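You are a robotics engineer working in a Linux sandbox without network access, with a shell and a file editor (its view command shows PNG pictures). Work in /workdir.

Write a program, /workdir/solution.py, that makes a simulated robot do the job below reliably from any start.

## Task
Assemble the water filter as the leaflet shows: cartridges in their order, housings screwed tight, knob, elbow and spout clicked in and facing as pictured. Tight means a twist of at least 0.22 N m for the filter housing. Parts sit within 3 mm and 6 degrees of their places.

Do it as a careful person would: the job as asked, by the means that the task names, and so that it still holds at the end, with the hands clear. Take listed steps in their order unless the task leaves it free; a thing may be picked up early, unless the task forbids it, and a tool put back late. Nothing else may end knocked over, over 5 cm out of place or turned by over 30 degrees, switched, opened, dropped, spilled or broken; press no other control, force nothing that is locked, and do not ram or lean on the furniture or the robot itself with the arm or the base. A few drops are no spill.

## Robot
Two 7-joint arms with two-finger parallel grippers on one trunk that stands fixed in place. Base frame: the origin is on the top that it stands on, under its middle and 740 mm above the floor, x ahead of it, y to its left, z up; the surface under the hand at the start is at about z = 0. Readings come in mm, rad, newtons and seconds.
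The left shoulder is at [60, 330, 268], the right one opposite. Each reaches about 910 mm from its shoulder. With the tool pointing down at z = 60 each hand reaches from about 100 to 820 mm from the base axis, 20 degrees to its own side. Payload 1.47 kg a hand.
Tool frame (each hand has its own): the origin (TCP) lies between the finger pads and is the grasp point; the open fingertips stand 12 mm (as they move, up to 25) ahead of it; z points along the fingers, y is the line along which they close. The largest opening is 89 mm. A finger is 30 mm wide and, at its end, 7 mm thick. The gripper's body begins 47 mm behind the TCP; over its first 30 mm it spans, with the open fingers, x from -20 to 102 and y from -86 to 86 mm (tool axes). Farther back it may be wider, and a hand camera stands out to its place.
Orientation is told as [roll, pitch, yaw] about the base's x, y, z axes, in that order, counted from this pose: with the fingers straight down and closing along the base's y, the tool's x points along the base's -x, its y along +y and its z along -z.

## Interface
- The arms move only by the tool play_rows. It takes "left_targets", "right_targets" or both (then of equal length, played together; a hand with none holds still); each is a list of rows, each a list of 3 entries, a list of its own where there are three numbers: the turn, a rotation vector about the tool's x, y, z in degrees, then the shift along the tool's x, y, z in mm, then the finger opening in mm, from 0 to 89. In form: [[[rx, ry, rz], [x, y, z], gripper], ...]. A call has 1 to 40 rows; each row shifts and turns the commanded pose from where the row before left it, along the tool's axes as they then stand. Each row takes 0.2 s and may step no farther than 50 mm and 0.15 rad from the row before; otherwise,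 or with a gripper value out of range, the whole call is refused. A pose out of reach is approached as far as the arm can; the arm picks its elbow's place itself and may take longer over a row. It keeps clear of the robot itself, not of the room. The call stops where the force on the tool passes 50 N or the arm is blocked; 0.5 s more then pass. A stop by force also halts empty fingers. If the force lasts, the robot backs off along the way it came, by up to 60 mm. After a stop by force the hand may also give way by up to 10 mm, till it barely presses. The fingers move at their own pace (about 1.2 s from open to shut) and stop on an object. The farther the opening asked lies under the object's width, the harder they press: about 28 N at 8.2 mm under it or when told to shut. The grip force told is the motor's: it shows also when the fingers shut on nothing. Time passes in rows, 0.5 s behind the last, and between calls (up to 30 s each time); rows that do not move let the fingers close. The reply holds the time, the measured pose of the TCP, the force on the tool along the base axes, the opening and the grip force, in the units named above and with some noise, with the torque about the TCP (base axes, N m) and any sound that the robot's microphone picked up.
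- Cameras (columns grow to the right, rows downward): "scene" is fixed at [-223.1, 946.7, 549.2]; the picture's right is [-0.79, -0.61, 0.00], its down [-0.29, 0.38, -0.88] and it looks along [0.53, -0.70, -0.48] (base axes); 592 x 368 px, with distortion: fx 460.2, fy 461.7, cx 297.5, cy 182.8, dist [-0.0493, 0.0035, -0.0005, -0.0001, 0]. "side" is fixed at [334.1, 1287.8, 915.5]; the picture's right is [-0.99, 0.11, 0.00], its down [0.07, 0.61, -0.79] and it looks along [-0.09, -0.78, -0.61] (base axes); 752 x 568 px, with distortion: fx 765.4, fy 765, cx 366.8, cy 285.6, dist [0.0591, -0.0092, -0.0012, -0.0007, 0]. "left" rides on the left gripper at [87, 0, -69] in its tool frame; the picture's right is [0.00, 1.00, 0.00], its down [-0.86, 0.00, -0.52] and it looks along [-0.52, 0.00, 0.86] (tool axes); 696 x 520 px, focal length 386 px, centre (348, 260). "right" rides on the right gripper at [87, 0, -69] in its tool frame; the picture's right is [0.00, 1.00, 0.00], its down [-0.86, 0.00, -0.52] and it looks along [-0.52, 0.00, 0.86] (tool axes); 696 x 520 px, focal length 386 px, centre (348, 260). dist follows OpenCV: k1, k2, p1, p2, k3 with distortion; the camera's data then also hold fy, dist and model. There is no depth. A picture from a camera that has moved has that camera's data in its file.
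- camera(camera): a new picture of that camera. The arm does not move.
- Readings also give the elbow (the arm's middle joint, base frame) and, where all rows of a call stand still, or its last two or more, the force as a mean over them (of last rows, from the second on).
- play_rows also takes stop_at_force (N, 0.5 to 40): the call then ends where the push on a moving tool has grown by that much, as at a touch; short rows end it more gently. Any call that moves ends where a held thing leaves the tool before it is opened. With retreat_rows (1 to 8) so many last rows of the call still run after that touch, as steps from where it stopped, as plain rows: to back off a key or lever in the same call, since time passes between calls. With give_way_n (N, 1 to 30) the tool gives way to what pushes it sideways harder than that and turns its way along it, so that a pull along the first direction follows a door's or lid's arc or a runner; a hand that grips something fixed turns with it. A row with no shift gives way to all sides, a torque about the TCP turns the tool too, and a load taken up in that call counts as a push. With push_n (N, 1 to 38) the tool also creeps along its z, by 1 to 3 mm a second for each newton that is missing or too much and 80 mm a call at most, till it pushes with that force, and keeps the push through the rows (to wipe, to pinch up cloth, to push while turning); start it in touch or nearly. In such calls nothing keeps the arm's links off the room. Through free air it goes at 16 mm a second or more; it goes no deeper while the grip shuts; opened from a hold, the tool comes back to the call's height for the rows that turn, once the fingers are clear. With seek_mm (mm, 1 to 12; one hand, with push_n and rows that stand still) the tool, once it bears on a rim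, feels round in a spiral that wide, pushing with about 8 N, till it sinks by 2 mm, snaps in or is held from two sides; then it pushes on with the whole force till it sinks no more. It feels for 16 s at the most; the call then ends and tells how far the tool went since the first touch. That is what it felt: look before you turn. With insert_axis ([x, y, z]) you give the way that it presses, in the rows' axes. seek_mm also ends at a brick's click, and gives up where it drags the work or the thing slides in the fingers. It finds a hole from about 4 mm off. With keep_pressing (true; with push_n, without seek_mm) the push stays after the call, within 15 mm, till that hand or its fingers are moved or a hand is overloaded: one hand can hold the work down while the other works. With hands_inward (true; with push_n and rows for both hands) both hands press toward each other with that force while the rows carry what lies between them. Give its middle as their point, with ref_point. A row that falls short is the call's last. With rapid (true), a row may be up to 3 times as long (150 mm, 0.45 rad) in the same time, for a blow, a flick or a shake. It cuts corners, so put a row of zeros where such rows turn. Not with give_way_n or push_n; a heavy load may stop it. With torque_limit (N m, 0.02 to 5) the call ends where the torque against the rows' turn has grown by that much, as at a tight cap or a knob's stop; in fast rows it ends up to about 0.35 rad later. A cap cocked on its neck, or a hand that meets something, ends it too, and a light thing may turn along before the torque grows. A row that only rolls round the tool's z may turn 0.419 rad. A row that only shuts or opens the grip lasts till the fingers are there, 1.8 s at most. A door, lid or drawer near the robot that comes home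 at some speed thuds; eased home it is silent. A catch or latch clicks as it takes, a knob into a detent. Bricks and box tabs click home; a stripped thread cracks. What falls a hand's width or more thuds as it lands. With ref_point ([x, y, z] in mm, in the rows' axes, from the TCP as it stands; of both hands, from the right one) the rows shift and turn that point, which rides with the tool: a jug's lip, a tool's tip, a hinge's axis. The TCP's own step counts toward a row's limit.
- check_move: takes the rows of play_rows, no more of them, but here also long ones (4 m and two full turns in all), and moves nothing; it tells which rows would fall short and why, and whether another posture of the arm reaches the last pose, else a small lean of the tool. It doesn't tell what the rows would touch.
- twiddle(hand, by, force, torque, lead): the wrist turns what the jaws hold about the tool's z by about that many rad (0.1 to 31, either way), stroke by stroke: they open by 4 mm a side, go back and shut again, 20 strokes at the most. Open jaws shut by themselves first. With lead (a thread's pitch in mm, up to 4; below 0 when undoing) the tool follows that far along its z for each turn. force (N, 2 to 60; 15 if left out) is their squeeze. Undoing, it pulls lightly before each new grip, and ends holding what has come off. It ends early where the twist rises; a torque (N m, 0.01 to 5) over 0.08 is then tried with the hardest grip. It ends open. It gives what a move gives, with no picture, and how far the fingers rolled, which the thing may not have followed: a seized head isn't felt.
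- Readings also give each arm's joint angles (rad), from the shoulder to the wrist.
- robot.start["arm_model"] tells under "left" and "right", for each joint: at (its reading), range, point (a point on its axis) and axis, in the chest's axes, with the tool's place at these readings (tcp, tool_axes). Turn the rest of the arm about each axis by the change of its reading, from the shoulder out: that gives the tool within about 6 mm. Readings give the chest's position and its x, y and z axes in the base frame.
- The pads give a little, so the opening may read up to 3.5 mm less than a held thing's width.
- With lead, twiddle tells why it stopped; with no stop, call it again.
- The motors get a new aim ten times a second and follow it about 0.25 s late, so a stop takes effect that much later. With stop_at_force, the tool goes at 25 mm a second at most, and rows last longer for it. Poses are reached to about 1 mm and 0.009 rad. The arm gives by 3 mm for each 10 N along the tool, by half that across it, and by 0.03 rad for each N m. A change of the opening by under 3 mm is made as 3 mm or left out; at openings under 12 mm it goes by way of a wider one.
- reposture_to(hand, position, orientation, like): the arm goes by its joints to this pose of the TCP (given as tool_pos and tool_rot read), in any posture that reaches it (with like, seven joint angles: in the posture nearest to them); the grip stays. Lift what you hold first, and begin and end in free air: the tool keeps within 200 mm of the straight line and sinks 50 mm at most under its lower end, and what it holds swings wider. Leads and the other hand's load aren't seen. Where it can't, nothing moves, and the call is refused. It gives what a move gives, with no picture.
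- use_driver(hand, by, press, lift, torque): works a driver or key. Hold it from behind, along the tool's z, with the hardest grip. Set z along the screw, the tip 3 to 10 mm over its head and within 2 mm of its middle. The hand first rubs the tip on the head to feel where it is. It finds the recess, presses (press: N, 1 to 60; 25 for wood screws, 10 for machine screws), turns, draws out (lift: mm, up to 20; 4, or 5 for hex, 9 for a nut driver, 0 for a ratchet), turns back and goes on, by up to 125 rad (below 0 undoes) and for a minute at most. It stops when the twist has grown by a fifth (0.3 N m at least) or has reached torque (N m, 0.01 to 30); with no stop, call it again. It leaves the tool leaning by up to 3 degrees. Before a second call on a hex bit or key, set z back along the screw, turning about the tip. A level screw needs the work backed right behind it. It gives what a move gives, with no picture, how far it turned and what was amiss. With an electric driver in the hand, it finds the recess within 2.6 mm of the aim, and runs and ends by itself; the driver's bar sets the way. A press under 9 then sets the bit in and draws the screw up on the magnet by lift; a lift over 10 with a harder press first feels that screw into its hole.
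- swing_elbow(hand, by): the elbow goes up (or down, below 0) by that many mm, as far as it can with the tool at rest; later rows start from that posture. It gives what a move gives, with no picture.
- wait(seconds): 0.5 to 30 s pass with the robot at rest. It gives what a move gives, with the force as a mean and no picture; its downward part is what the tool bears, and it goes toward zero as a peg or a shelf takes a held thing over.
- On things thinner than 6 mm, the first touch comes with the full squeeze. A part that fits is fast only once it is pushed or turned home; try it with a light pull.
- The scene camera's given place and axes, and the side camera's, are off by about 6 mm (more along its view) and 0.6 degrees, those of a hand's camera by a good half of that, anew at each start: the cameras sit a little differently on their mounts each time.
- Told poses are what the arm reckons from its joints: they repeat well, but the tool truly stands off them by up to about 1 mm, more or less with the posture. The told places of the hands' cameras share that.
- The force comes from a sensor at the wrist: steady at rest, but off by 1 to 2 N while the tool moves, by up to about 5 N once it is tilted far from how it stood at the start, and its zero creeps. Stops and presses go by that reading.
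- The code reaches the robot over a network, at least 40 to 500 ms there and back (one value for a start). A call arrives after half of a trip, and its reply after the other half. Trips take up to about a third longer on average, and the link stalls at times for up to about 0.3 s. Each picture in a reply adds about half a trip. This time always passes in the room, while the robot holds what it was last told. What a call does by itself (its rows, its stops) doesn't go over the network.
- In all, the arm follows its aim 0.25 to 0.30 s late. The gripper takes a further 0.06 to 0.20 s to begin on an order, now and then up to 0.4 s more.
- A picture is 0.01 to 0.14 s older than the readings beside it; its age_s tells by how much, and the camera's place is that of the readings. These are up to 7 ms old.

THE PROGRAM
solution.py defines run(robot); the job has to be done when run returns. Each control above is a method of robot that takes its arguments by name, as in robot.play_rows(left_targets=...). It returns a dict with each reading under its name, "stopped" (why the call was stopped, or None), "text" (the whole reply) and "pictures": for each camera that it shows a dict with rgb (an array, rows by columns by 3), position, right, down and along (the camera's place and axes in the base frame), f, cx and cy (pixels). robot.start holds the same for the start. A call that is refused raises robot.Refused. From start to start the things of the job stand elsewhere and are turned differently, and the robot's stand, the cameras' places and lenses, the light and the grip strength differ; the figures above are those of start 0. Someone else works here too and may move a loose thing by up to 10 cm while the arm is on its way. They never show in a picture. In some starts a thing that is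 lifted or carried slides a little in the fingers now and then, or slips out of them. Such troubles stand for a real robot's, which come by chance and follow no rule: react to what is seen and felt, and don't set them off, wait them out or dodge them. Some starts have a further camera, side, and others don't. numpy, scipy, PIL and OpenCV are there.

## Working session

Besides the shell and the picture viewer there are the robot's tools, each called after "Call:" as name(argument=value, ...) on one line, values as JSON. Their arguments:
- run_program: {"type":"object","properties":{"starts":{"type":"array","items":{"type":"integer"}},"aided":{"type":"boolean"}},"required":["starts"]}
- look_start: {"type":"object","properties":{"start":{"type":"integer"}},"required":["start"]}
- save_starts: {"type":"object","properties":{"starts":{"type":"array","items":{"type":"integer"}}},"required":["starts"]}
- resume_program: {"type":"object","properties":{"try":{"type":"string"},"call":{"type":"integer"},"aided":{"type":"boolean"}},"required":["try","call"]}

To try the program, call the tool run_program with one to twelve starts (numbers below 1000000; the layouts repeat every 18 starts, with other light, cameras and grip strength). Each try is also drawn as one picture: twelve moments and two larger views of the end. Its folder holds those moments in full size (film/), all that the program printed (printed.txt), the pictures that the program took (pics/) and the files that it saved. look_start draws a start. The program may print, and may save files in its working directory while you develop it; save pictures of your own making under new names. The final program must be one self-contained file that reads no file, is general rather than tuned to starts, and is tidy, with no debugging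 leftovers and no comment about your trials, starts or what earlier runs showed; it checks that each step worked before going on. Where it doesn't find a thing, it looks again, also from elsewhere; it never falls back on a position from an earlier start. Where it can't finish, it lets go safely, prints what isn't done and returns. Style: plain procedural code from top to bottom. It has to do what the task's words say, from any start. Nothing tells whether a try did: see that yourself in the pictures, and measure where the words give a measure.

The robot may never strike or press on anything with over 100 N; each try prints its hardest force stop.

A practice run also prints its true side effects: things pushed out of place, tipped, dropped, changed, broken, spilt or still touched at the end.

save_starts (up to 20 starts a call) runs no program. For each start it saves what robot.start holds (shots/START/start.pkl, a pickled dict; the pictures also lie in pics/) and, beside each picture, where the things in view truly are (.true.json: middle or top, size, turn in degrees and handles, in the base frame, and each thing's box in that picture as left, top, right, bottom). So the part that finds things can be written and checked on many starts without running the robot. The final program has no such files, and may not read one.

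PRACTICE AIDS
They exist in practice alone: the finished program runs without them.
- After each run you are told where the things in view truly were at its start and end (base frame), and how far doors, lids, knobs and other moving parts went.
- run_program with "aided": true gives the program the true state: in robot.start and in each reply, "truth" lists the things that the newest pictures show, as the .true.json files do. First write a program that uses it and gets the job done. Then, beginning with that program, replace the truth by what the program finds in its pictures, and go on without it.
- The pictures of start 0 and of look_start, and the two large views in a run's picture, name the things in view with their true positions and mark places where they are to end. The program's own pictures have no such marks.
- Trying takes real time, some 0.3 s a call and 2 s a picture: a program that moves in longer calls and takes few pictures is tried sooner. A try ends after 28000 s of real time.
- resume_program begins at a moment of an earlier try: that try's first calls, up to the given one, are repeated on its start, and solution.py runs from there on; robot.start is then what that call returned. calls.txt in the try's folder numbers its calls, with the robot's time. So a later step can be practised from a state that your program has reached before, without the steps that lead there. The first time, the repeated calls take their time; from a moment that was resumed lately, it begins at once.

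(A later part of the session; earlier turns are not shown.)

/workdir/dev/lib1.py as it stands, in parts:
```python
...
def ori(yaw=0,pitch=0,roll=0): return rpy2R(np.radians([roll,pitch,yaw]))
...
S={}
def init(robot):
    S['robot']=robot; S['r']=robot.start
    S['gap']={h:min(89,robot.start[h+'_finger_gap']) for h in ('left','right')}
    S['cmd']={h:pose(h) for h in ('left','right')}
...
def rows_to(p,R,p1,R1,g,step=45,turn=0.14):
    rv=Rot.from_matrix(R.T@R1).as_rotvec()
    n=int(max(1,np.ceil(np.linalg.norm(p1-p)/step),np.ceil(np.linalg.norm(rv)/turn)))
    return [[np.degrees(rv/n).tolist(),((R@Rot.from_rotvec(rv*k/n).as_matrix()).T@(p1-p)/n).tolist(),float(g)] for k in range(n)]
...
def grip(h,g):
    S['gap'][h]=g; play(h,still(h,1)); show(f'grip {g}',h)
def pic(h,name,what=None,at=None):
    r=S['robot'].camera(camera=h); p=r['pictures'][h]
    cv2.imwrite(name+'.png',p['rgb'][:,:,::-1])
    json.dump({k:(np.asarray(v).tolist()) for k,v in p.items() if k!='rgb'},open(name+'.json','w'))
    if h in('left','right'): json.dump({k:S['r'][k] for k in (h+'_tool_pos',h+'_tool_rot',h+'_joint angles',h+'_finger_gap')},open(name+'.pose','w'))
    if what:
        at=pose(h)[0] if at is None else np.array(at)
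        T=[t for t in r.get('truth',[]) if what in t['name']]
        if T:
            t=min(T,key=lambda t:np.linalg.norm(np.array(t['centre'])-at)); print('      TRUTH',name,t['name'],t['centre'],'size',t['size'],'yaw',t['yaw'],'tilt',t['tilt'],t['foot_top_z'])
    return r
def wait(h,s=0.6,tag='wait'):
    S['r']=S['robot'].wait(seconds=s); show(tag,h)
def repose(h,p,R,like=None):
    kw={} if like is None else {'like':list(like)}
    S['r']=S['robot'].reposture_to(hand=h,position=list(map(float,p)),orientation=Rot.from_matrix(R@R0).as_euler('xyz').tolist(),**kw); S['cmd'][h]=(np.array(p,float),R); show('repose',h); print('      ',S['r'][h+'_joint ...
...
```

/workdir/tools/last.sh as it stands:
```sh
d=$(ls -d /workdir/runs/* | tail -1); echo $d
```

View /workdir/view/b.png

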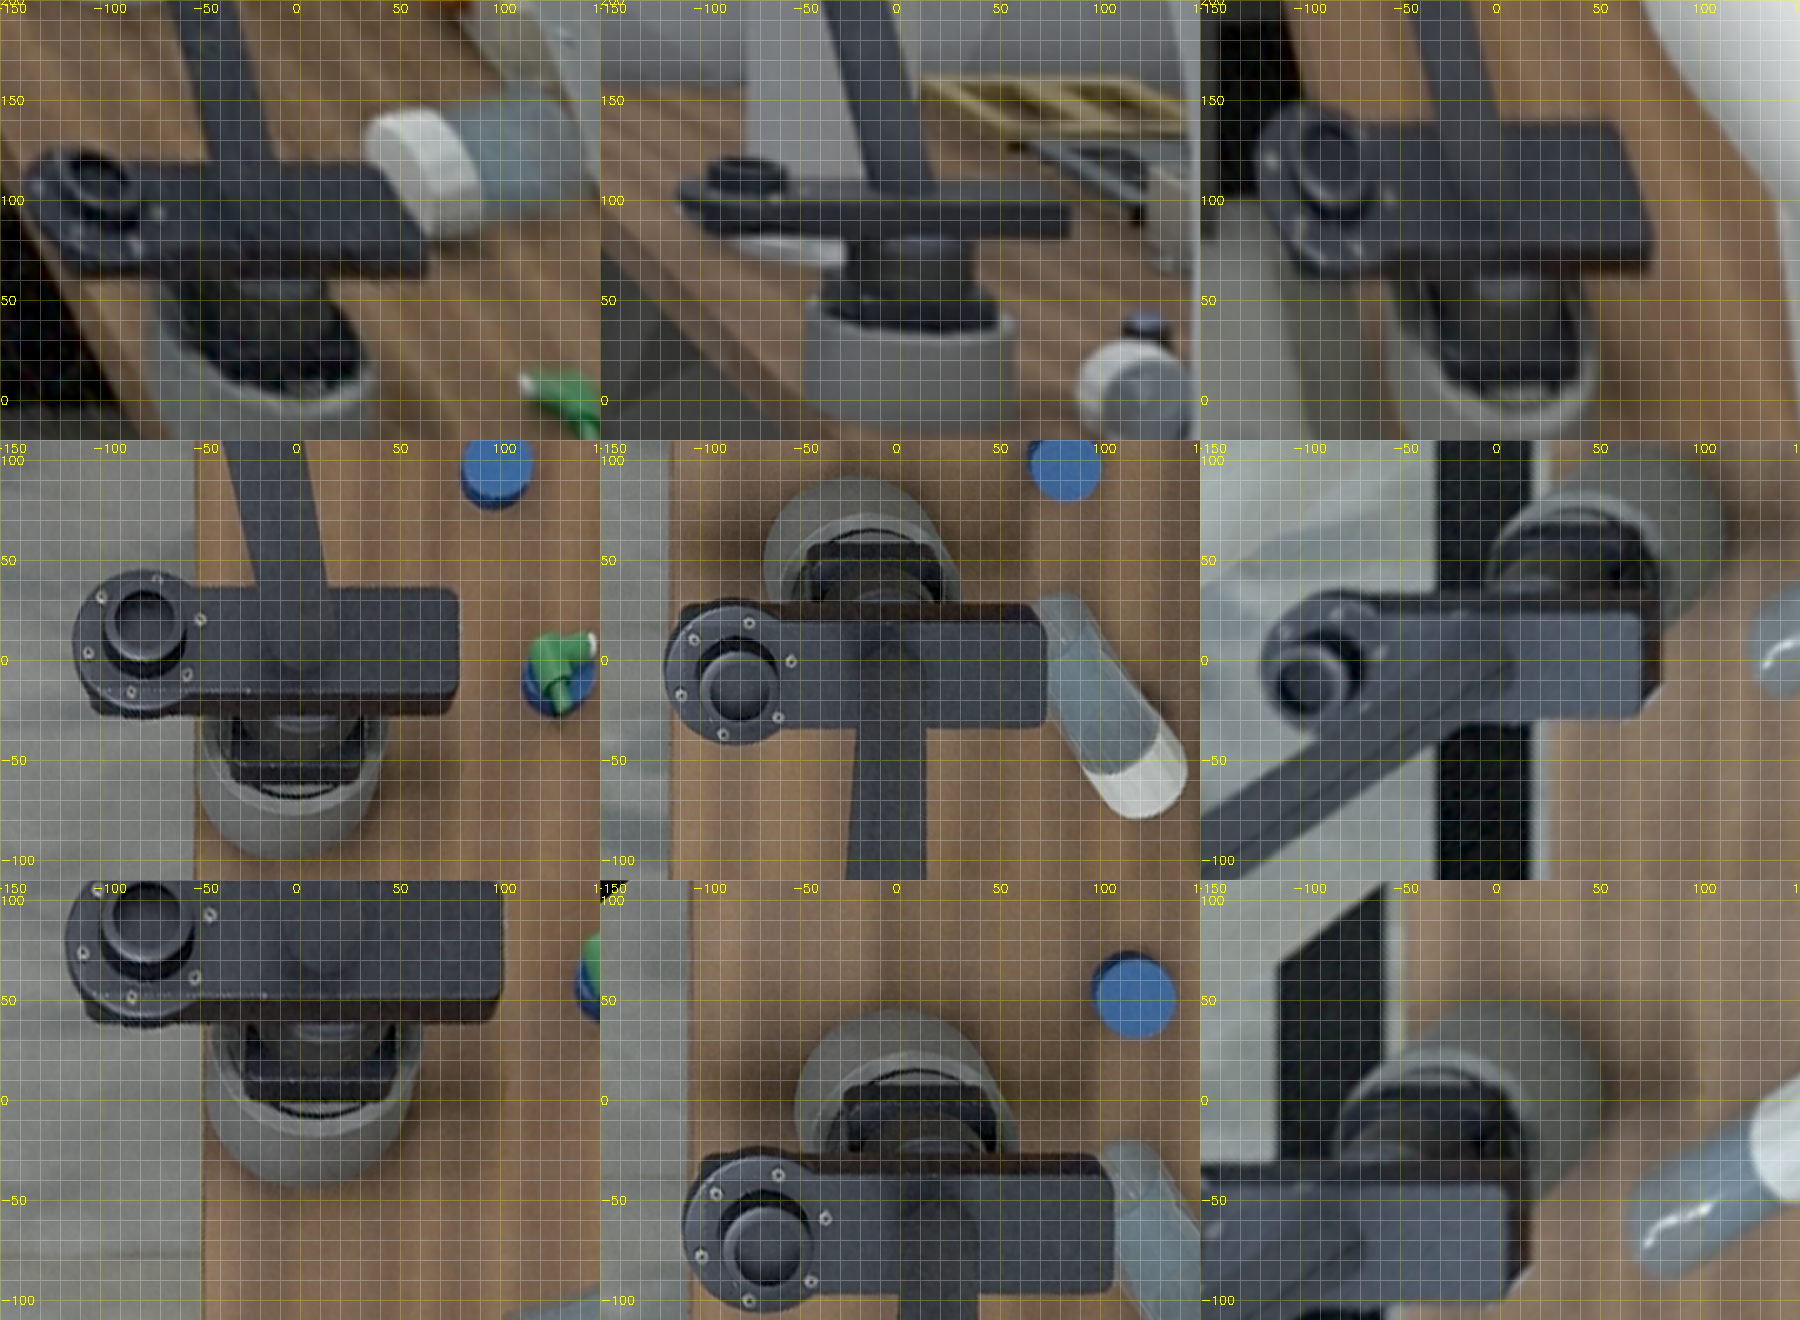

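View /workdir/view/c.png

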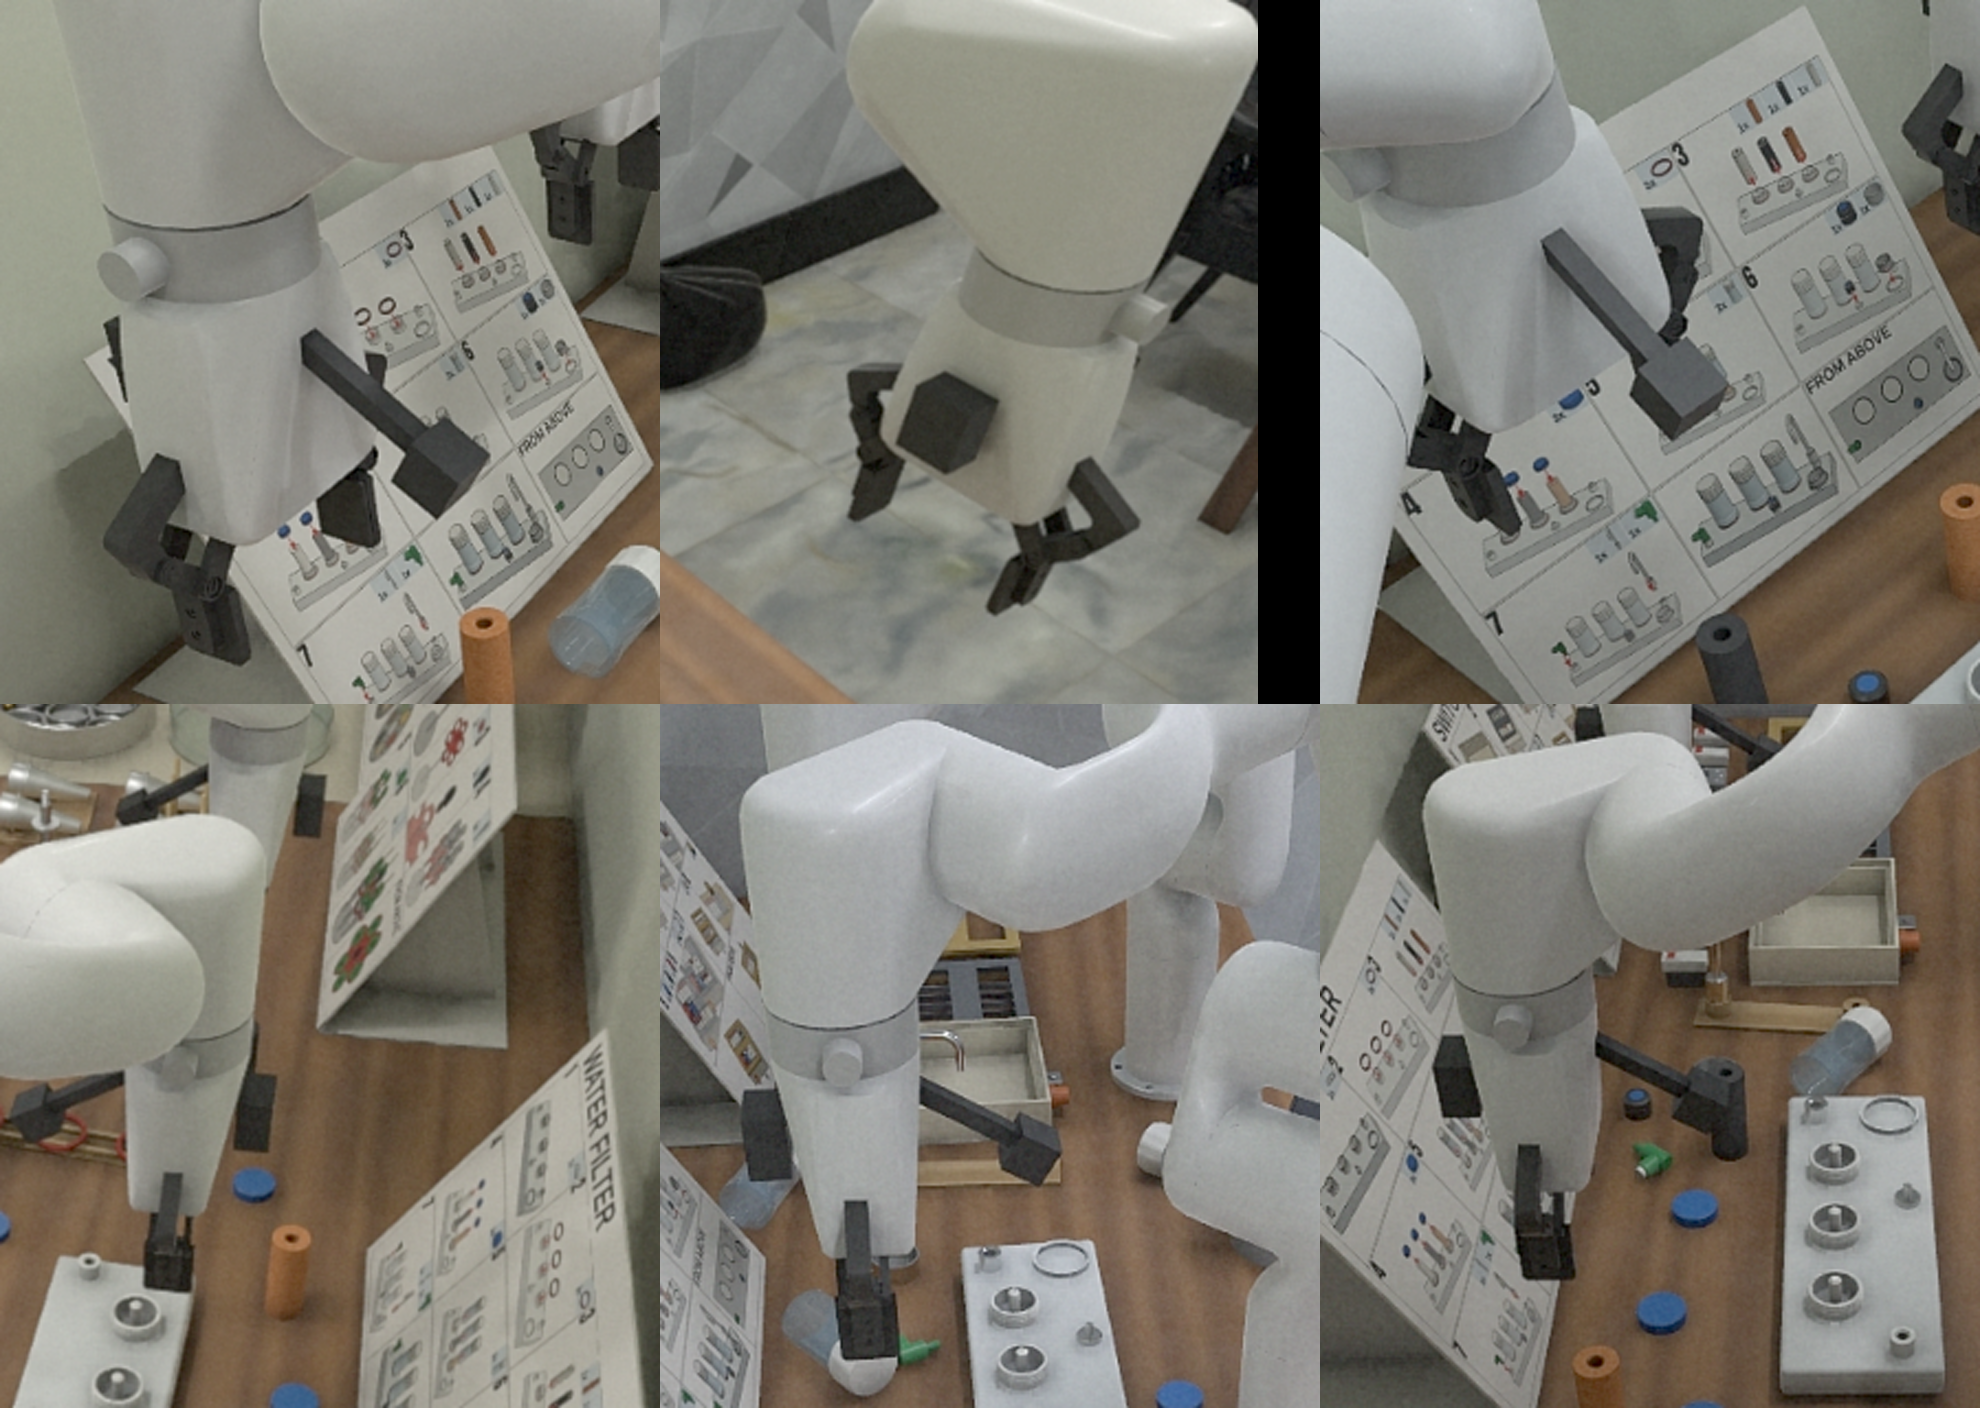

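```bash
cd /workdir; cat > dev/kin0.py <<'E'
UP=np.array([52.5,0,293.]); FORE=np.array([-77.5,0,342.5]); HAND=np.array([-76,0,246.7]); FLIP=np.diag([-1.,-1,1])
SH={'left':np.array([60,330,267.9]),'right':np.array([60,-330,267.9])}
SG={'left':np.array([-1,1,-1,1,-1,1,-1.]),'right':np.ones(7)}
LO=np.array([-3.054,-2.024,-3.054,-0.052,-3.054,-1.658,-3.054]); HI=np.array([3.054,2.059,3.054,3.159,3.054,3.106,3.054])
def rz(a):
    c,s=np.cos(a),np.sin(a); M=np.zeros(np.shape(a)+(3,3)); M[...,0,0]=M[...,1,1]=c; M[...,1,0]=s; M[...,0,1]=-s; M[...,2,2]=1; return M
def ry(a):
    c,s=np.cos(a),np.sin(a); M=np.zeros(np.shape(a)+(3,3)); M[...,0,0]=M[...,2,2]=c; M[...,0,2]=s; M[...,2,0]=-s; M[...,1,1]=1; return M
def frames(h,q):
    q=np.asarray(q)*SG[h]; R=[rz(q[...,0])]
    for k in range(1,7): R.append(R[-1]@(ry if k%2 else rz)(q[...,k]))
    s=np.broadcast_to(SH[h],q.shape[:-1]+(3,)); e=s+R[2]@UP; w=e+R[3]@FORE; p=w+R[5]@HAND
    return R[:6]+[R[6]@FLIP],[s,s,s,e,w,w,p]
def ik(h,p,R):
    q7=np.radians(np.arange(-170,171,4.)); R6=R@FLIP@rz(-q7); v=p-R6@HAND-SH[h]
    a,b=np.linalg.norm(UP),np.linalg.norm(FORE); c=((v*v).sum(-1)-a*a-b*b)/(2*a*b)
    q4=np.arctan2(UP[0],UP[2])-np.arctan2(FORE[0],FORE[2])+np.arccos(np.clip(c,-1,1))
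    v4=ry(-q4)@UP+FORE; v6=np.einsum('nji,nj->ni',R6,v); d=v4[:,0]**2-v6[:,1]**2; out=[]
    for s in (1,-1):
        wx=s*np.sqrt(np.maximum(d,0)); q6=np.arctan2(wx,v4[:,2])-np.arctan2(v6[:,0],v6[:,2]); q5=np.arctan2(0,v4[:,0])-np.arctan2(v6[:,1],wx)
        M=R6@ry(-q6)@rz(-q5)@ry(-q4)
        for t in (1,-1):
            q=np.c_[np.arctan2(t*M[:,1,2],t*M[:,0,2]),t*np.arccos(np.clip(M[:,2,2],-1,1)),np.arctan2(t*M[:,2,1],-t*M[:,2,0]),q4,q5,q6,q7]
            q=(q+np.pi)%(2*np.pi)-np.pi; q=q*SG[h]
            out.append(q[(abs(c)<1)&(d>0)&(q>LO+.1).all(1)&(q<HI-.1).all(1)])
    return np.vstack(out)
def best(h,p,R):
    q=ik(h,np.array(p,float),R); e=frames(h,q)[1][3]
    cur=np.array(S['r'][h+'_joint angles'])
    return q[np.argmin(q[:,2]**2+q[:,4]**2*.5+.1*((q-cur)**2).sum(1)+3*np.maximum(0,.5-np.minimum(q-LO,HI-q)).sum(1))]
def go(h,p,R):
    q=best(h,p,R); t=time.time(); print('want',np.round(q,2).tolist(),'from',S['r'][h+'_joint angles'])
    try: repose(h,p,R,q.tolist())
    except S['robot'].Refused as e: print('REFUSED',e)
    print('real',time.time()-t)
def look_from(target,dist,yaw=0,pitch=0):
    R=ori(yaw,pitch)
    return np.array(target,float)-R@np.array([-.518,0,.855])*dist-R@np.array([87,0,-69.]),R
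E
cat > dev/e5.py <<'E'
import os
def run(robot):
    init(robot); print(os.getcwd(), os.path.exists('/workdir/view/cal0.npy'))
    go('right',[330,-250,330],ori(0))
    go('right',*look_from([350,130,300],330,90-360,-58.8))
    go('left',[350,130,250],ori(0))
    pic('right','side89'); pic('side','arms0'); pic('scene','arms0s')
    grip('left',30); pic('right','side30')
    go('left',[350,130,250],ori(-90))
    for g in (0,30,52,70,89):
        grip('left',g); pic('right',f'front{g}')
    go('left',[135,229,120],ori(-150,0)); pic('side','arms1')
    go('left',[16,472,200],ori(-150,20)); pic('side','arms2')
    go('left',[300,600,200],ori(0,0))
    t=time.time(); r=robot.check_move(left_targets=rows_to(*S['cmd']['left'],np.array([300,600,20.]),ori(),89,step=500)); print(r,time.time()-t)
    t=time.time(); r=robot.check_move(left_targets=rows_to(*S['cmd']['left'],np.array([100,400,20.]),ori(),89)); print(r,time.time()-t)
    for k in range(5):
        t=time.time(); robot.wait(seconds=5); print('wait5',time.time()-t)
E
cat dev/lib1.py dev/kin0.py dev/e5.py > solution.py
```

```text
(no output)
```

Call:
run_program(starts=[0])

```text
start 0: the program ran to its end; ended at 56 s after 31 calls; force stops 0; side effects: none; picture: runs/006_start0/film.png
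truly, at the start (base frame, mm): filter base middle [245.0, 195.0, 29.0], turned -90.0 degrees; sealing ring middle [87.0, 475.0, 13.0], turned 89.0 degrees; sediment cartridge middle [324.0, 412.0, 43.0], turned 39.0 degrees; cartridge cap middle [412.0, 353.0, 6.0], turned 79.0 degrees; sealing ring middle [170.0, 474.0, 13.0], turned 89.0 degrees; carbon cartridge middle [420.0, 601.0, 43.0], turned -13.0 degrees; cartridge cap middle [135.0, 229.0, 6.0], turned -2.0 degrees; sealing ring middle [253.0, 473.0, 13.0], turned 89.0 degrees; mineral cartridge middle [16.0, 472.0, 43.0], turned 65.0 degrees; cartridge cap middle [387.0, 287.0, 6.0], turned -178.0 degrees; drip cup middle [366.0, 12.0, 10.0], turned 165.0 degrees; filter housing middle [416.0, 147.0, 26.0], turned 124.0 degrees; filter housing middle [488.0, -121.0, 26.0], turned -112.0 degrees; filter housing middle [71.0, -108.0, 26.0], turned -42.0 degrees; filter spout middle [327.0, -146.0, 88.0], turned -94.0 degrees; inlet elbow middle [353.0, 134.0, 8.0], turned 112.0 degrees
truly, at the end (base frame, mm): filter base middle [245.0, 195.0, 29.0], turned -90.0 degrees; sealing ring middle [87.0, 475.0, 13.0], turned 89.0 degrees; sediment cartridge middle [324.0, 412.0, 43.0], turned 39.0 degrees; cartridge cap middle [412.0, 353.0, 6.0], turned 79.0 degrees; sealing ring middle [170.0, 474.0, 13.0], turned 89.0 degrees; carbon cartridge middle [420.0, 601.0, 43.0], turned -13.0 degrees; cartridge cap middle [135.0, 229.0, 6.0], turned -2.0 degrees; sealing ring middle [253.0, 473.0, 13.0], turned 89.0 degrees; mineral cartridge middle [16.0, 472.0, 43.0], turned 65.0 degrees; cartridge cap middle [387.0, 287.0, 6.0], turned -178.0 degrees; drip cup middle [366.0, 12.0, 10.0], turned 165.0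 degrees; filter housing middle [416.0, 147.0, 26.0], turned 124.0 degrees; filter housing middle [488.0, -121.0, 26.0], turned -112.0 degrees; filter housing middle [71.0, -108.0, 26.0], turned -42.0 degrees; filter spout middle [327.0, -146.0, 88.0], turned -94.0 degrees; inlet elbow middle [353.0, 134.0, 8.0], turned 112.0 degrees
, -1.47, 0.94, 2.26, 1.06, 1.97, 2.76] from [-0.819, -0.387, 0.208, 2.039, 0.079, 1.482, 2.506]
REFUSED it found no way there; nothing moved
real 0.9299905300140381
grip 30   t=11 p=[370.3, 523.0, 358.4] rot=[0. 0. 0.] F=[-0.3, 0.1, -0.1] T=[-0.01, -0.04, 0.0] gap=29.6 gf=0.0
want [0.47, -0.42, 0.11, 2.38, 0.05, 1.18, 2.13] from [-0.819, -0.387, 0.208, 2.039, 0.079, 1.482, 2.506]
repose    t=14 p=[349.6, 129.5, 249.8] rot=[  0.3   0.  -90.1] F=[-0.1, 0.3, -0.2] T=[-0.05, 0.0, 0.0] gap=29.6 gf=0.1
       [0.475, -0.421, 0.117, 2.384, 0.049, 1.171, 2.131]
real 2.2383499145507812
grip 0    t=15 p=[350.0, 129.7, 249.9] rot=[  0.    0.3 -90. ] F=[0.0, 0.1, -0.2] T=[-0.02, 0.0, 0.0] gap=0.0 gf=22.5
grip 30   t=17 p=[350.0, 129.8, 249.9] rot=[  0.    0.3 -90. ] F=[0.1, 0.1, -0.3] T=[-0.02, 0.01, 0.0] gap=30.0 gf=0.1
grip 52   t=19 p=[350.0, 129.8, 249.8] rot=[  0.    0.3 -90. ] F=[0.0, 0.2, -0.2] T=[-0.03, 0.0, 0.0] gap=52.0 gf=0.1
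grip 70   t=21 p=[350.0, 129.8, 249.8] rot=[  0.    0.3 -90. ] F=[0.0, 0.2, -0.1] T=[-0.03, 0.01, 0.0] gap=70.0 gf=0.1
grip 89   t=22 p=[350.0, 129.8, 249.7] rot=[  0.    0.3 -90. ] F=[-0.1, 0.2, -0.2] T=[-0.02, -0.01, 0.0] gap=88.8 gf=0.1
want [2.31, -0.99, -0.77, 2.96, 2.44, -1.13, -0.45] from [0.473, -0.414, 0.119, 2.377, 0.045, 1.178, 2.133]
REFUSED it found no way there; nothing moved
real 0.4489738941192627
want [-1.74, -1.51, -0.52, 2.98, -0.19, 1.55, -1.29] from [0.473, -0.414, 0.119, 2.377, 0.045, 1.178, 2.133]
REFUSED it found no way there; nothing moved
real 0.42319297790527344
want [-0.71, -0.34, -0.13, 2.46, -0.05, 1.02, 2.34] from [0.473, -0.414, 0.119, 2.377, 0.045, 1.178, 2.133]
repose    t=26 p=[299.7, 601.2, 199.9] rot=[-0.3 -0.1  0.1] F=[-0.2, 0.0, -0.1] T=[0.01, -0.01, 0.0] gap=88.8 gf=0.0
       [-0.707, -0.333, -0.134, 2.457, -0.045, 1.018, 2.334]
real 2.4588494300842285
{'stopped': None, 'text': 'every row is in reach', 'every row is in reach': '', 'pictures': {}} 0.2825932502746582
{'stopped': None, 'text': 'left hand would fall short: row 6, 7, 8 (row 6: joint 4, 7 at its end (1 is at the shoulder); short by 16.0 mm and 0.0 rad; no clear posture reaches the last pose from here)', 'left hand would fall short': 'row 6, 7, 8 (row 6: joint 4, 7 at its end (1 is at the shoulder); short by 16.0 mm and 0.0 rad; no clear posture reaches the last pose from here)', 'pictures': {}} 0.7426333427429199
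wait5 3.4526538848876953
wait5 4.268755674362183
wait5 5.0481672286987305
wait5 4.7188005447387695
wait5 5.434411287307739
```

```bash
cd /workdir; d=$(sh tools/last.sh); cat $d/printed.txt | cut -c1-420 | head -40
```

```text
/workdir/runs/006_start0 True
want [0.87, -0.75, -0.39, 2.32, -0.26, 1.53, -2.55] from [0.735, 0.038, 0.098, 1.829, -0.003, 1.274, -2.307]
repose    t=2 p=[330.1, -250.3, 329.5] rot=[ 0.  -0.1  0. ] F=[0.1, 0.1, -0.1] T=[-0.01, 0.02, 0.0] gap=88.8 gf=0.1
       [0.866, -0.75, -0.382, 2.327, -0.26, 1.529, -2.552]
real 1.7329623699188232
want [0.35, -0.63, -0.15, 2.58, 1.03, 1.16, 1.36] from [0.866, -0.75, -0.382, 2.327, -0.26, 1.529, -2.552]
repose    t=7 p=[349.8, -95.7, 338.1] rot=[ -0.1 -58.9  90.4] F=[0.0, 0.7, -0.1] T=[-0.04, -0.03, 0.0] gap=88.8 gf=0.0
       [0.323, -0.628, -0.129, 2.578, 1.037, 1.176, 1.349]
real 4.443441390991211
want [-1.13, -1.47, 0.94, 2.26, 1.06, 1.97, 2.76] from [-0.819, -0.387, 0.208, 2.039, 0.079, 1.482, 2.506]
REFUSED it found no way there; nothing moved
real 0.9299905300140381
grip 30   t=11 p=[370.3, 523.0, 358.4] rot=[0. 0. 0.] F=[-0.3, 0.1, -0.1] T=[-0.01, -0.04, 0.0] gap=29.6 gf=0.0
want [0.47, -0.42, 0.11, 2.38, 0.05, 1.18, 2.13] from [-0.819, -0.387, 0.208, 2.039, 0.079, 1.482, 2.506]
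repose    t=14 p=[349.6, 129.5, 249.8] rot=[  0.3   0.  -90.1] F=[-0.1, 0.3, -0.2] T=[-0.05, 0.0, 0.0] gap=29.6 gf=0.1
       [0.475, -0.421, 0.117, 2.384, 0.049, 1.171, 2.131]
real 2.2383499145507812
grip 0    t=15 p=[350.0, 129.7, 249.9] rot=[  0.    0.3 -90. ] F=[0.0, 0.1, -0.2] T=[-0.02, 0.0, 0.0] gap=0.0 gf=22.5
grip 30   t=17 p=[350.0, 129.8, 249.9] rot=[  0.    0.3 -90. ] F=[0.1, 0.1, -0.3] T=[-0.02, 0.01, 0.0] gap=30.0 gf=0.1
grip 52   t=19 p=[350.0, 129.8, 249.8] rot=[  0.    0.3 -90. ] F=[0.0, 0.2, -0.2] T=[-0.03, 0.0, 0.0] gap=52.0 gf=0.1
grip 70   t=21 p=[350.0, 129.8, 249.8] rot=[  0.    0.3 -90. ] F=[0.0, 0.2, -0.1] T=[-0.03, 0.01, 0.0] gap=70.0 gf=0.1
grip 89   t=22 p=[350.0, 129.8, 249.7] rot=[  0.    0.3 -90. ] F=[-0.1, 0.2, -0.2] T=[-0.02, -0.01, 0.0] gap=88.8 gf=0.1
want [2.31, -0.99, -0.77, 2.96, 2.44, -1.13, -0.45] from [0.473, -0.414, 0.119, 2.377, 0.045, 1.178, 2.133]
REFUSED it found no way there; nothing moved
real 0.4489738941192627
want [-1.74, -1.51, -0.52, 2.98, -0.19, 1.55, -1.29] from [0.473, -0.414, 0.119, 2.377, 0.045, 1.178, 2.133]
REFUSED it found no way there; nothing moved
real 0.42319297790527344
want [-0.71, -0.34, -0.13, 2.46, -0.05, 1.02, 2.34] from [0.473, -0.414, 0.119, 2.377, 0.045, 1.178, 2.133]
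repose    t=26 p=[299.7, 601.2, 199.9] rot=[-0.3 -0.1  0.1] F=[-0.2, 0.0, -0.1] T=[0.01, -0.01, 0.0] gap=88.8 gf=0.0
       [-0.707, -0.333, -0.134, 2.457, -0.045, 1.018, 2.334]
real 2.4588494300842285
{'stopped': None, 'text': 'every row is in reach', 'every row is in reach': '', 'pictures': {}} 0.2825932502746582
{'stopped': None, 'text': 'left hand would fall short: row 6, 7, 8 (row 6: joint 4, 7 at its end (1 is at the shoulder); short by 16.0 mm and 0.0 rad; no clear posture reaches the last pose from here)', 'left hand would fall short': 'row 6, 7, 8 (row 6: joint 4, 7 at its end (1 is at the shoulder); short by 16.0 mm and 0.0 rad; no clear posture reaches the last pose from here)', 'pictures': {}} 0.7426333427429199
wait5 3.4526538848876953
wait5 4.268755674362183
wait5 5.0481672286987305
wait5 4.7188005447387695
wait5 5.434411287307739
```

```bash
cd /workdir; ls; ls dev tools runs view | head -100; cat dev/lib1.py; cat dev/kin0.py
```

```text
dev
pics
runs
shots
solution.py
start0
tools
view
dev:
e1.py
e2.py
e3.py
e4.py
e5.py
kin0.py
lib0.py
lib1.py

runs:
002_start0
003_start0
004_start0
005_start0
006_start0

tools:
common.py
fitbase.py
gam.py
last.sh
leaf.py
rect.py
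sheet.py
t1.py
t2.py
t3.py
t4.py

view:
a.png
b.png
c.png
cal0.npy
import numpy as np, cv2, time, pickle, json
from scipy.spatial.transform import Rotation as Rot
np.set_printoptions(precision=1, suppress=True, linewidth=170)
R0=np.diag([-1.,1,-1]); Z=np.array([0,0,1.])
def rpy2R(rpy): return Rot.from_euler('xyz',rpy).as_matrix()@R0
def ori(yaw=0,pitch=0,roll=0): return rpy2R(np.radians([roll,pitch,yaw]))
def tip(g): return float(np.interp(g,[0,8,17,30,40,52,70,89],[24.6,25.3,25.4,25.1,24.4,22.9,19,12.3]))
S={}
def init(robot):
    S['robot']=robot; S['r']=robot.start
    S['gap']={h:min(89,robot.start[h+'_finger_gap']) for h in ('left','right')}
    S['cmd']={h:pose(h) for h in ('left','right')}
def pose(h):
    r=S['r']; return np.array(r[h+'_tool_pos'],float), rpy2R(r[h+'_tool_rot'])
def rows_to(p,R,p1,R1,g,step=45,turn=0.14):
    rv=Rot.from_matrix(R.T@R1).as_rotvec()
    n=int(max(1,np.ceil(np.linalg.norm(p1-p)/step),np.ceil(np.linalg.norm(rv)/turn)))
    return [[np.degrees(rv/n).tolist(),((R@Rot.from_rotvec(rv*k/n).as_matrix()).T@(p1-p)/n).tolist(),float(g)] for k in range(n)]
def show(tag,h):
    r=S['r']
    print(f"{tag:9s} t={r['time_s']:.0f} p={r[h+'_tool_pos']} rot={np.degrees(r[h+'_tool_rot'])} F={r[h+'_ft_force']} T={r[h+'_wrist_torque']} gap={r[h+'_finger_gap']} gf={r[h+'_gripper_force']}")
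    extra=[l for l in r['text'].split('\n') if not l.startswith(('left_','right_','chest','time_s','left joints allow','right joints allow'))]
    if extra: print('      ',extra)
def still(h,n=1): return [[[0,0,0],[0,0,0],S['gap'][h]]]*n
def play(h,rows,**kw):
    for i in range(0,len(rows),40):
        S['r']=S['robot'].play_rows(**{h+'_targets':rows[i:i+40]},**kw)
        if S['r']['stopped']: break
    if S['r']['stopped'] or 'push_n' in kw or 'give_way_n' in kw or 'out of reach' in S['r']['text']: S['cmd'][h]=pose(h)
def near(h,p,R=None,step=45,tag='at',**kw):
    q,Q=S['cmd'][h]; p=np.array(p,float)
    if R is None: R=Q
    S['cmd'][h]=(p,R)
    play(h,rows_to(q,Q,p,R,S['gap'][h],step)+([] if kw else still(h)),**kw)
    if tag or 'reach' in S['r']['text'] or S['r']['stopped']: show(tag or '',h)
def exact(h,p,R=None,step=45):
    p=np.array(p,float); near(h,p,R,step,tag=None); R=S['cmd'][h][1]
    for k in range(3):
        q,Q=pose(h); e=p-q
        if np.linalg.norm(e[:2])<0.3 and abs(e[2])<0.4: break
        c,C=S['cmd'][h]; near(h,c+e,C,tag=None)
    show(f'exact{k}',h)
def rel(h,d,step=45,**kw): near(h,S['cmd'][h][0]+d,None,step,**kw)
def hop(h,p,R,z=200):
    q,Q=S['cmd'][h]
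    if q[2]<z-5: near(h,[q[0],q[1],z],tag=None)
    near(h,[p[0],p[1],max(z,p[2])],R,tag=None)
    if p[2]<z: near(h,p,R,tag=None)
def grip(h,g):
    S['gap'][h]=g; play(h,still(h,1)); show(f'grip {g}',h)
def pic(h,name,what=None,at=None):
    r=S['robot'].camera(camera=h); p=r['pictures'][h]
    cv2.imwrite(name+'.png',p['rgb'][:,:,::-1])
    json.dump({k:(np.asarray(v).tolist()) for k,v in p.items() if k!='rgb'},open(name+'.json','w'))
    if h in('left','right'): json.dump({k:S['r'][k] for k in (h+'_tool_pos',h+'_tool_rot',h+'_joint angles',h+'_finger_gap')},open(name+'.pose','w'))
    if what:
        at=pose(h)[0] if at is None else np.array(at)
        T=[t for t in r.get('truth',[]) if what in t['name']]
        if T:
            t=min(T,key=lambda t:np.linalg.norm(np.array(t['centre'])-at)); print('      TRUTH',name,t['name'],t['centre'],'size',t['size'],'yaw',t['yaw'],'tilt',t['tilt'],t['foot_top_z'])
    return r
def wait(h,s=0.6,tag='wait'):
    S['r']=S['robot'].wait(seconds=s); show(tag,h)
def repose(h,p,R,like=None):
    kw={} if like is None else {'like':list(like)}
    S['r']=S['robot'].reposture_to(hand=h,position=list(map(float,p)),orientation=Rot.from_matrix(R@R0).as_euler('xyz').tolist(),**kw); S['cmd'][h]=(np.array(p,float),R); show('repose',h); print('      ',S['r'][h+'_joint angles'])
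NECK=[np.array([265.55,294.64,0]),np.array([265.33,212.75,0]),np.array([265.11,130.85,0])]
UP=np.array([52.5,0,293.]); FORE=np.array([-77.5,0,342.5]); HAND=np.array([-76,0,246.7]); FLIP=np.diag([-1.,-1,1])
SH={'left':np.array([60,330,267.9]),'right':np.array([60,-330,267.9])}
SG={'left':np.array([-1,1,-1,1,-1,1,-1.]),'right':np.ones(7)}
LO=np.array([-3.054,-2.024,-3.054,-0.052,-3.054,-1.658,-3.054]); HI=np.array([3.054,2.059,3.054,3.159,3.054,3.106,3.054])
def rz(a):
    c,s=np.cos(a),np.sin(a); M=np.zeros(np.shape(a)+(3,3)); M[...,0,0]=M[...,1,1]=c; M[...,1,0]=s; M[...,0,1]=-s; M[...,2,2]=1; return M
def ry(a):
    c,s=np.cos(a),np.sin(a); M=np.zeros(np.shape(a)+(3,3)); M[...,0,0]=M[...,2,2]=c; M[...,0,2]=s; M[...,2,0]=-s; M[...,1,1]=1; return M
def frames(h,q):
    q=np.asarray(q)*SG[h]; R=[rz(q[...,0])]
    for k in range(1,7): R.append(R[-1]@(ry if k%2 else rz)(q[...,k]))
    s=np.broadcast_to(SH[h],q.shape[:-1]+(3,)); e=s+R[2]@UP; w=e+R[3]@FORE; p=w+R[5]@HAND
    return R[:6]+[R[6]@FLIP],[s,s,s,e,w,w,p]
def ik(h,p,R):
    q7=np.radians(np.arange(-170,171,4.)); R6=R@FLIP@rz(-q7); v=p-R6@HAND-SH[h]
    a,b=np.linalg.norm(UP),np.linalg.norm(FORE); c=((v*v).sum(-1)-a*a-b*b)/(2*a*b)
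    q4=np.arctan2(UP[0],UP[2])-np.arctan2(FORE[0],FORE[2])+np.arccos(np.clip(c,-1,1))
    v4=ry(-q4)@UP+FORE; v6=np.einsum('nji,nj->ni',R6,v); d=v4[:,0]**2-v6[:,1]**2; out=[]
    for s in (1,-1):
        wx=s*np.sqrt(np.maximum(d,0)); q6=np.arctan2(wx,v4[:,2])-np.arctan2(v6[:,0],v6[:,2]); q5=np.arctan2(0,v4[:,0])-np.arctan2(v6[:,1],wx)
        M=R6@ry(-q6)@rz(-q5)@ry(-q4)
        for t in (1,-1):
            q=np.c_[np.arctan2(t*M[:,1,2],t*M[:,0,2]),t*np.arccos(np.clip(M[:,2,2],-1,1)),np.arctan2(t*M[:,2,1],-t*M[:,2,0]),q4,q5,q6,q7]
            q=(q+np.pi)%(2*np.pi)-np.pi; q=q*SG[h]
            out.append(q[(abs(c)<1)&(d>0)&(q>LO+.1).all(1)&(q<HI-.1).all(1)])
    return np.vstack(out)
def best(h,p,R):
    q=ik(h,np.array(p,float),R); e=frames(h,q)[1][3]
    cur=np.array(S['r'][h+'_joint angles'])
    return q[np.argmin(q[:,2]**2+q[:,4]**2*.5+.1*((q-cur)**2).sum(1)+3*np.maximum(0,.5-np.minimum(q-LO,HI-q)).sum(1))]
def go(h,p,R):
    q=best(h,p,R); t=time.time(); print('want',np.round(q,2).tolist(),'from',S['r'][h+'_joint angles'])
    try: repose(h,p,R,q.tolist())
    except S['robot'].Refused as e: print('REFUSED',e)
    print('real',time.time()-t)
def look_from(target,dist,yaw=0,pitch=0):
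    R=ori(yaw,pitch)
    return np.array(target,float)-R@np.array([-.518,0,.855])*dist-R@np.array([87,0,-69.]),R
```

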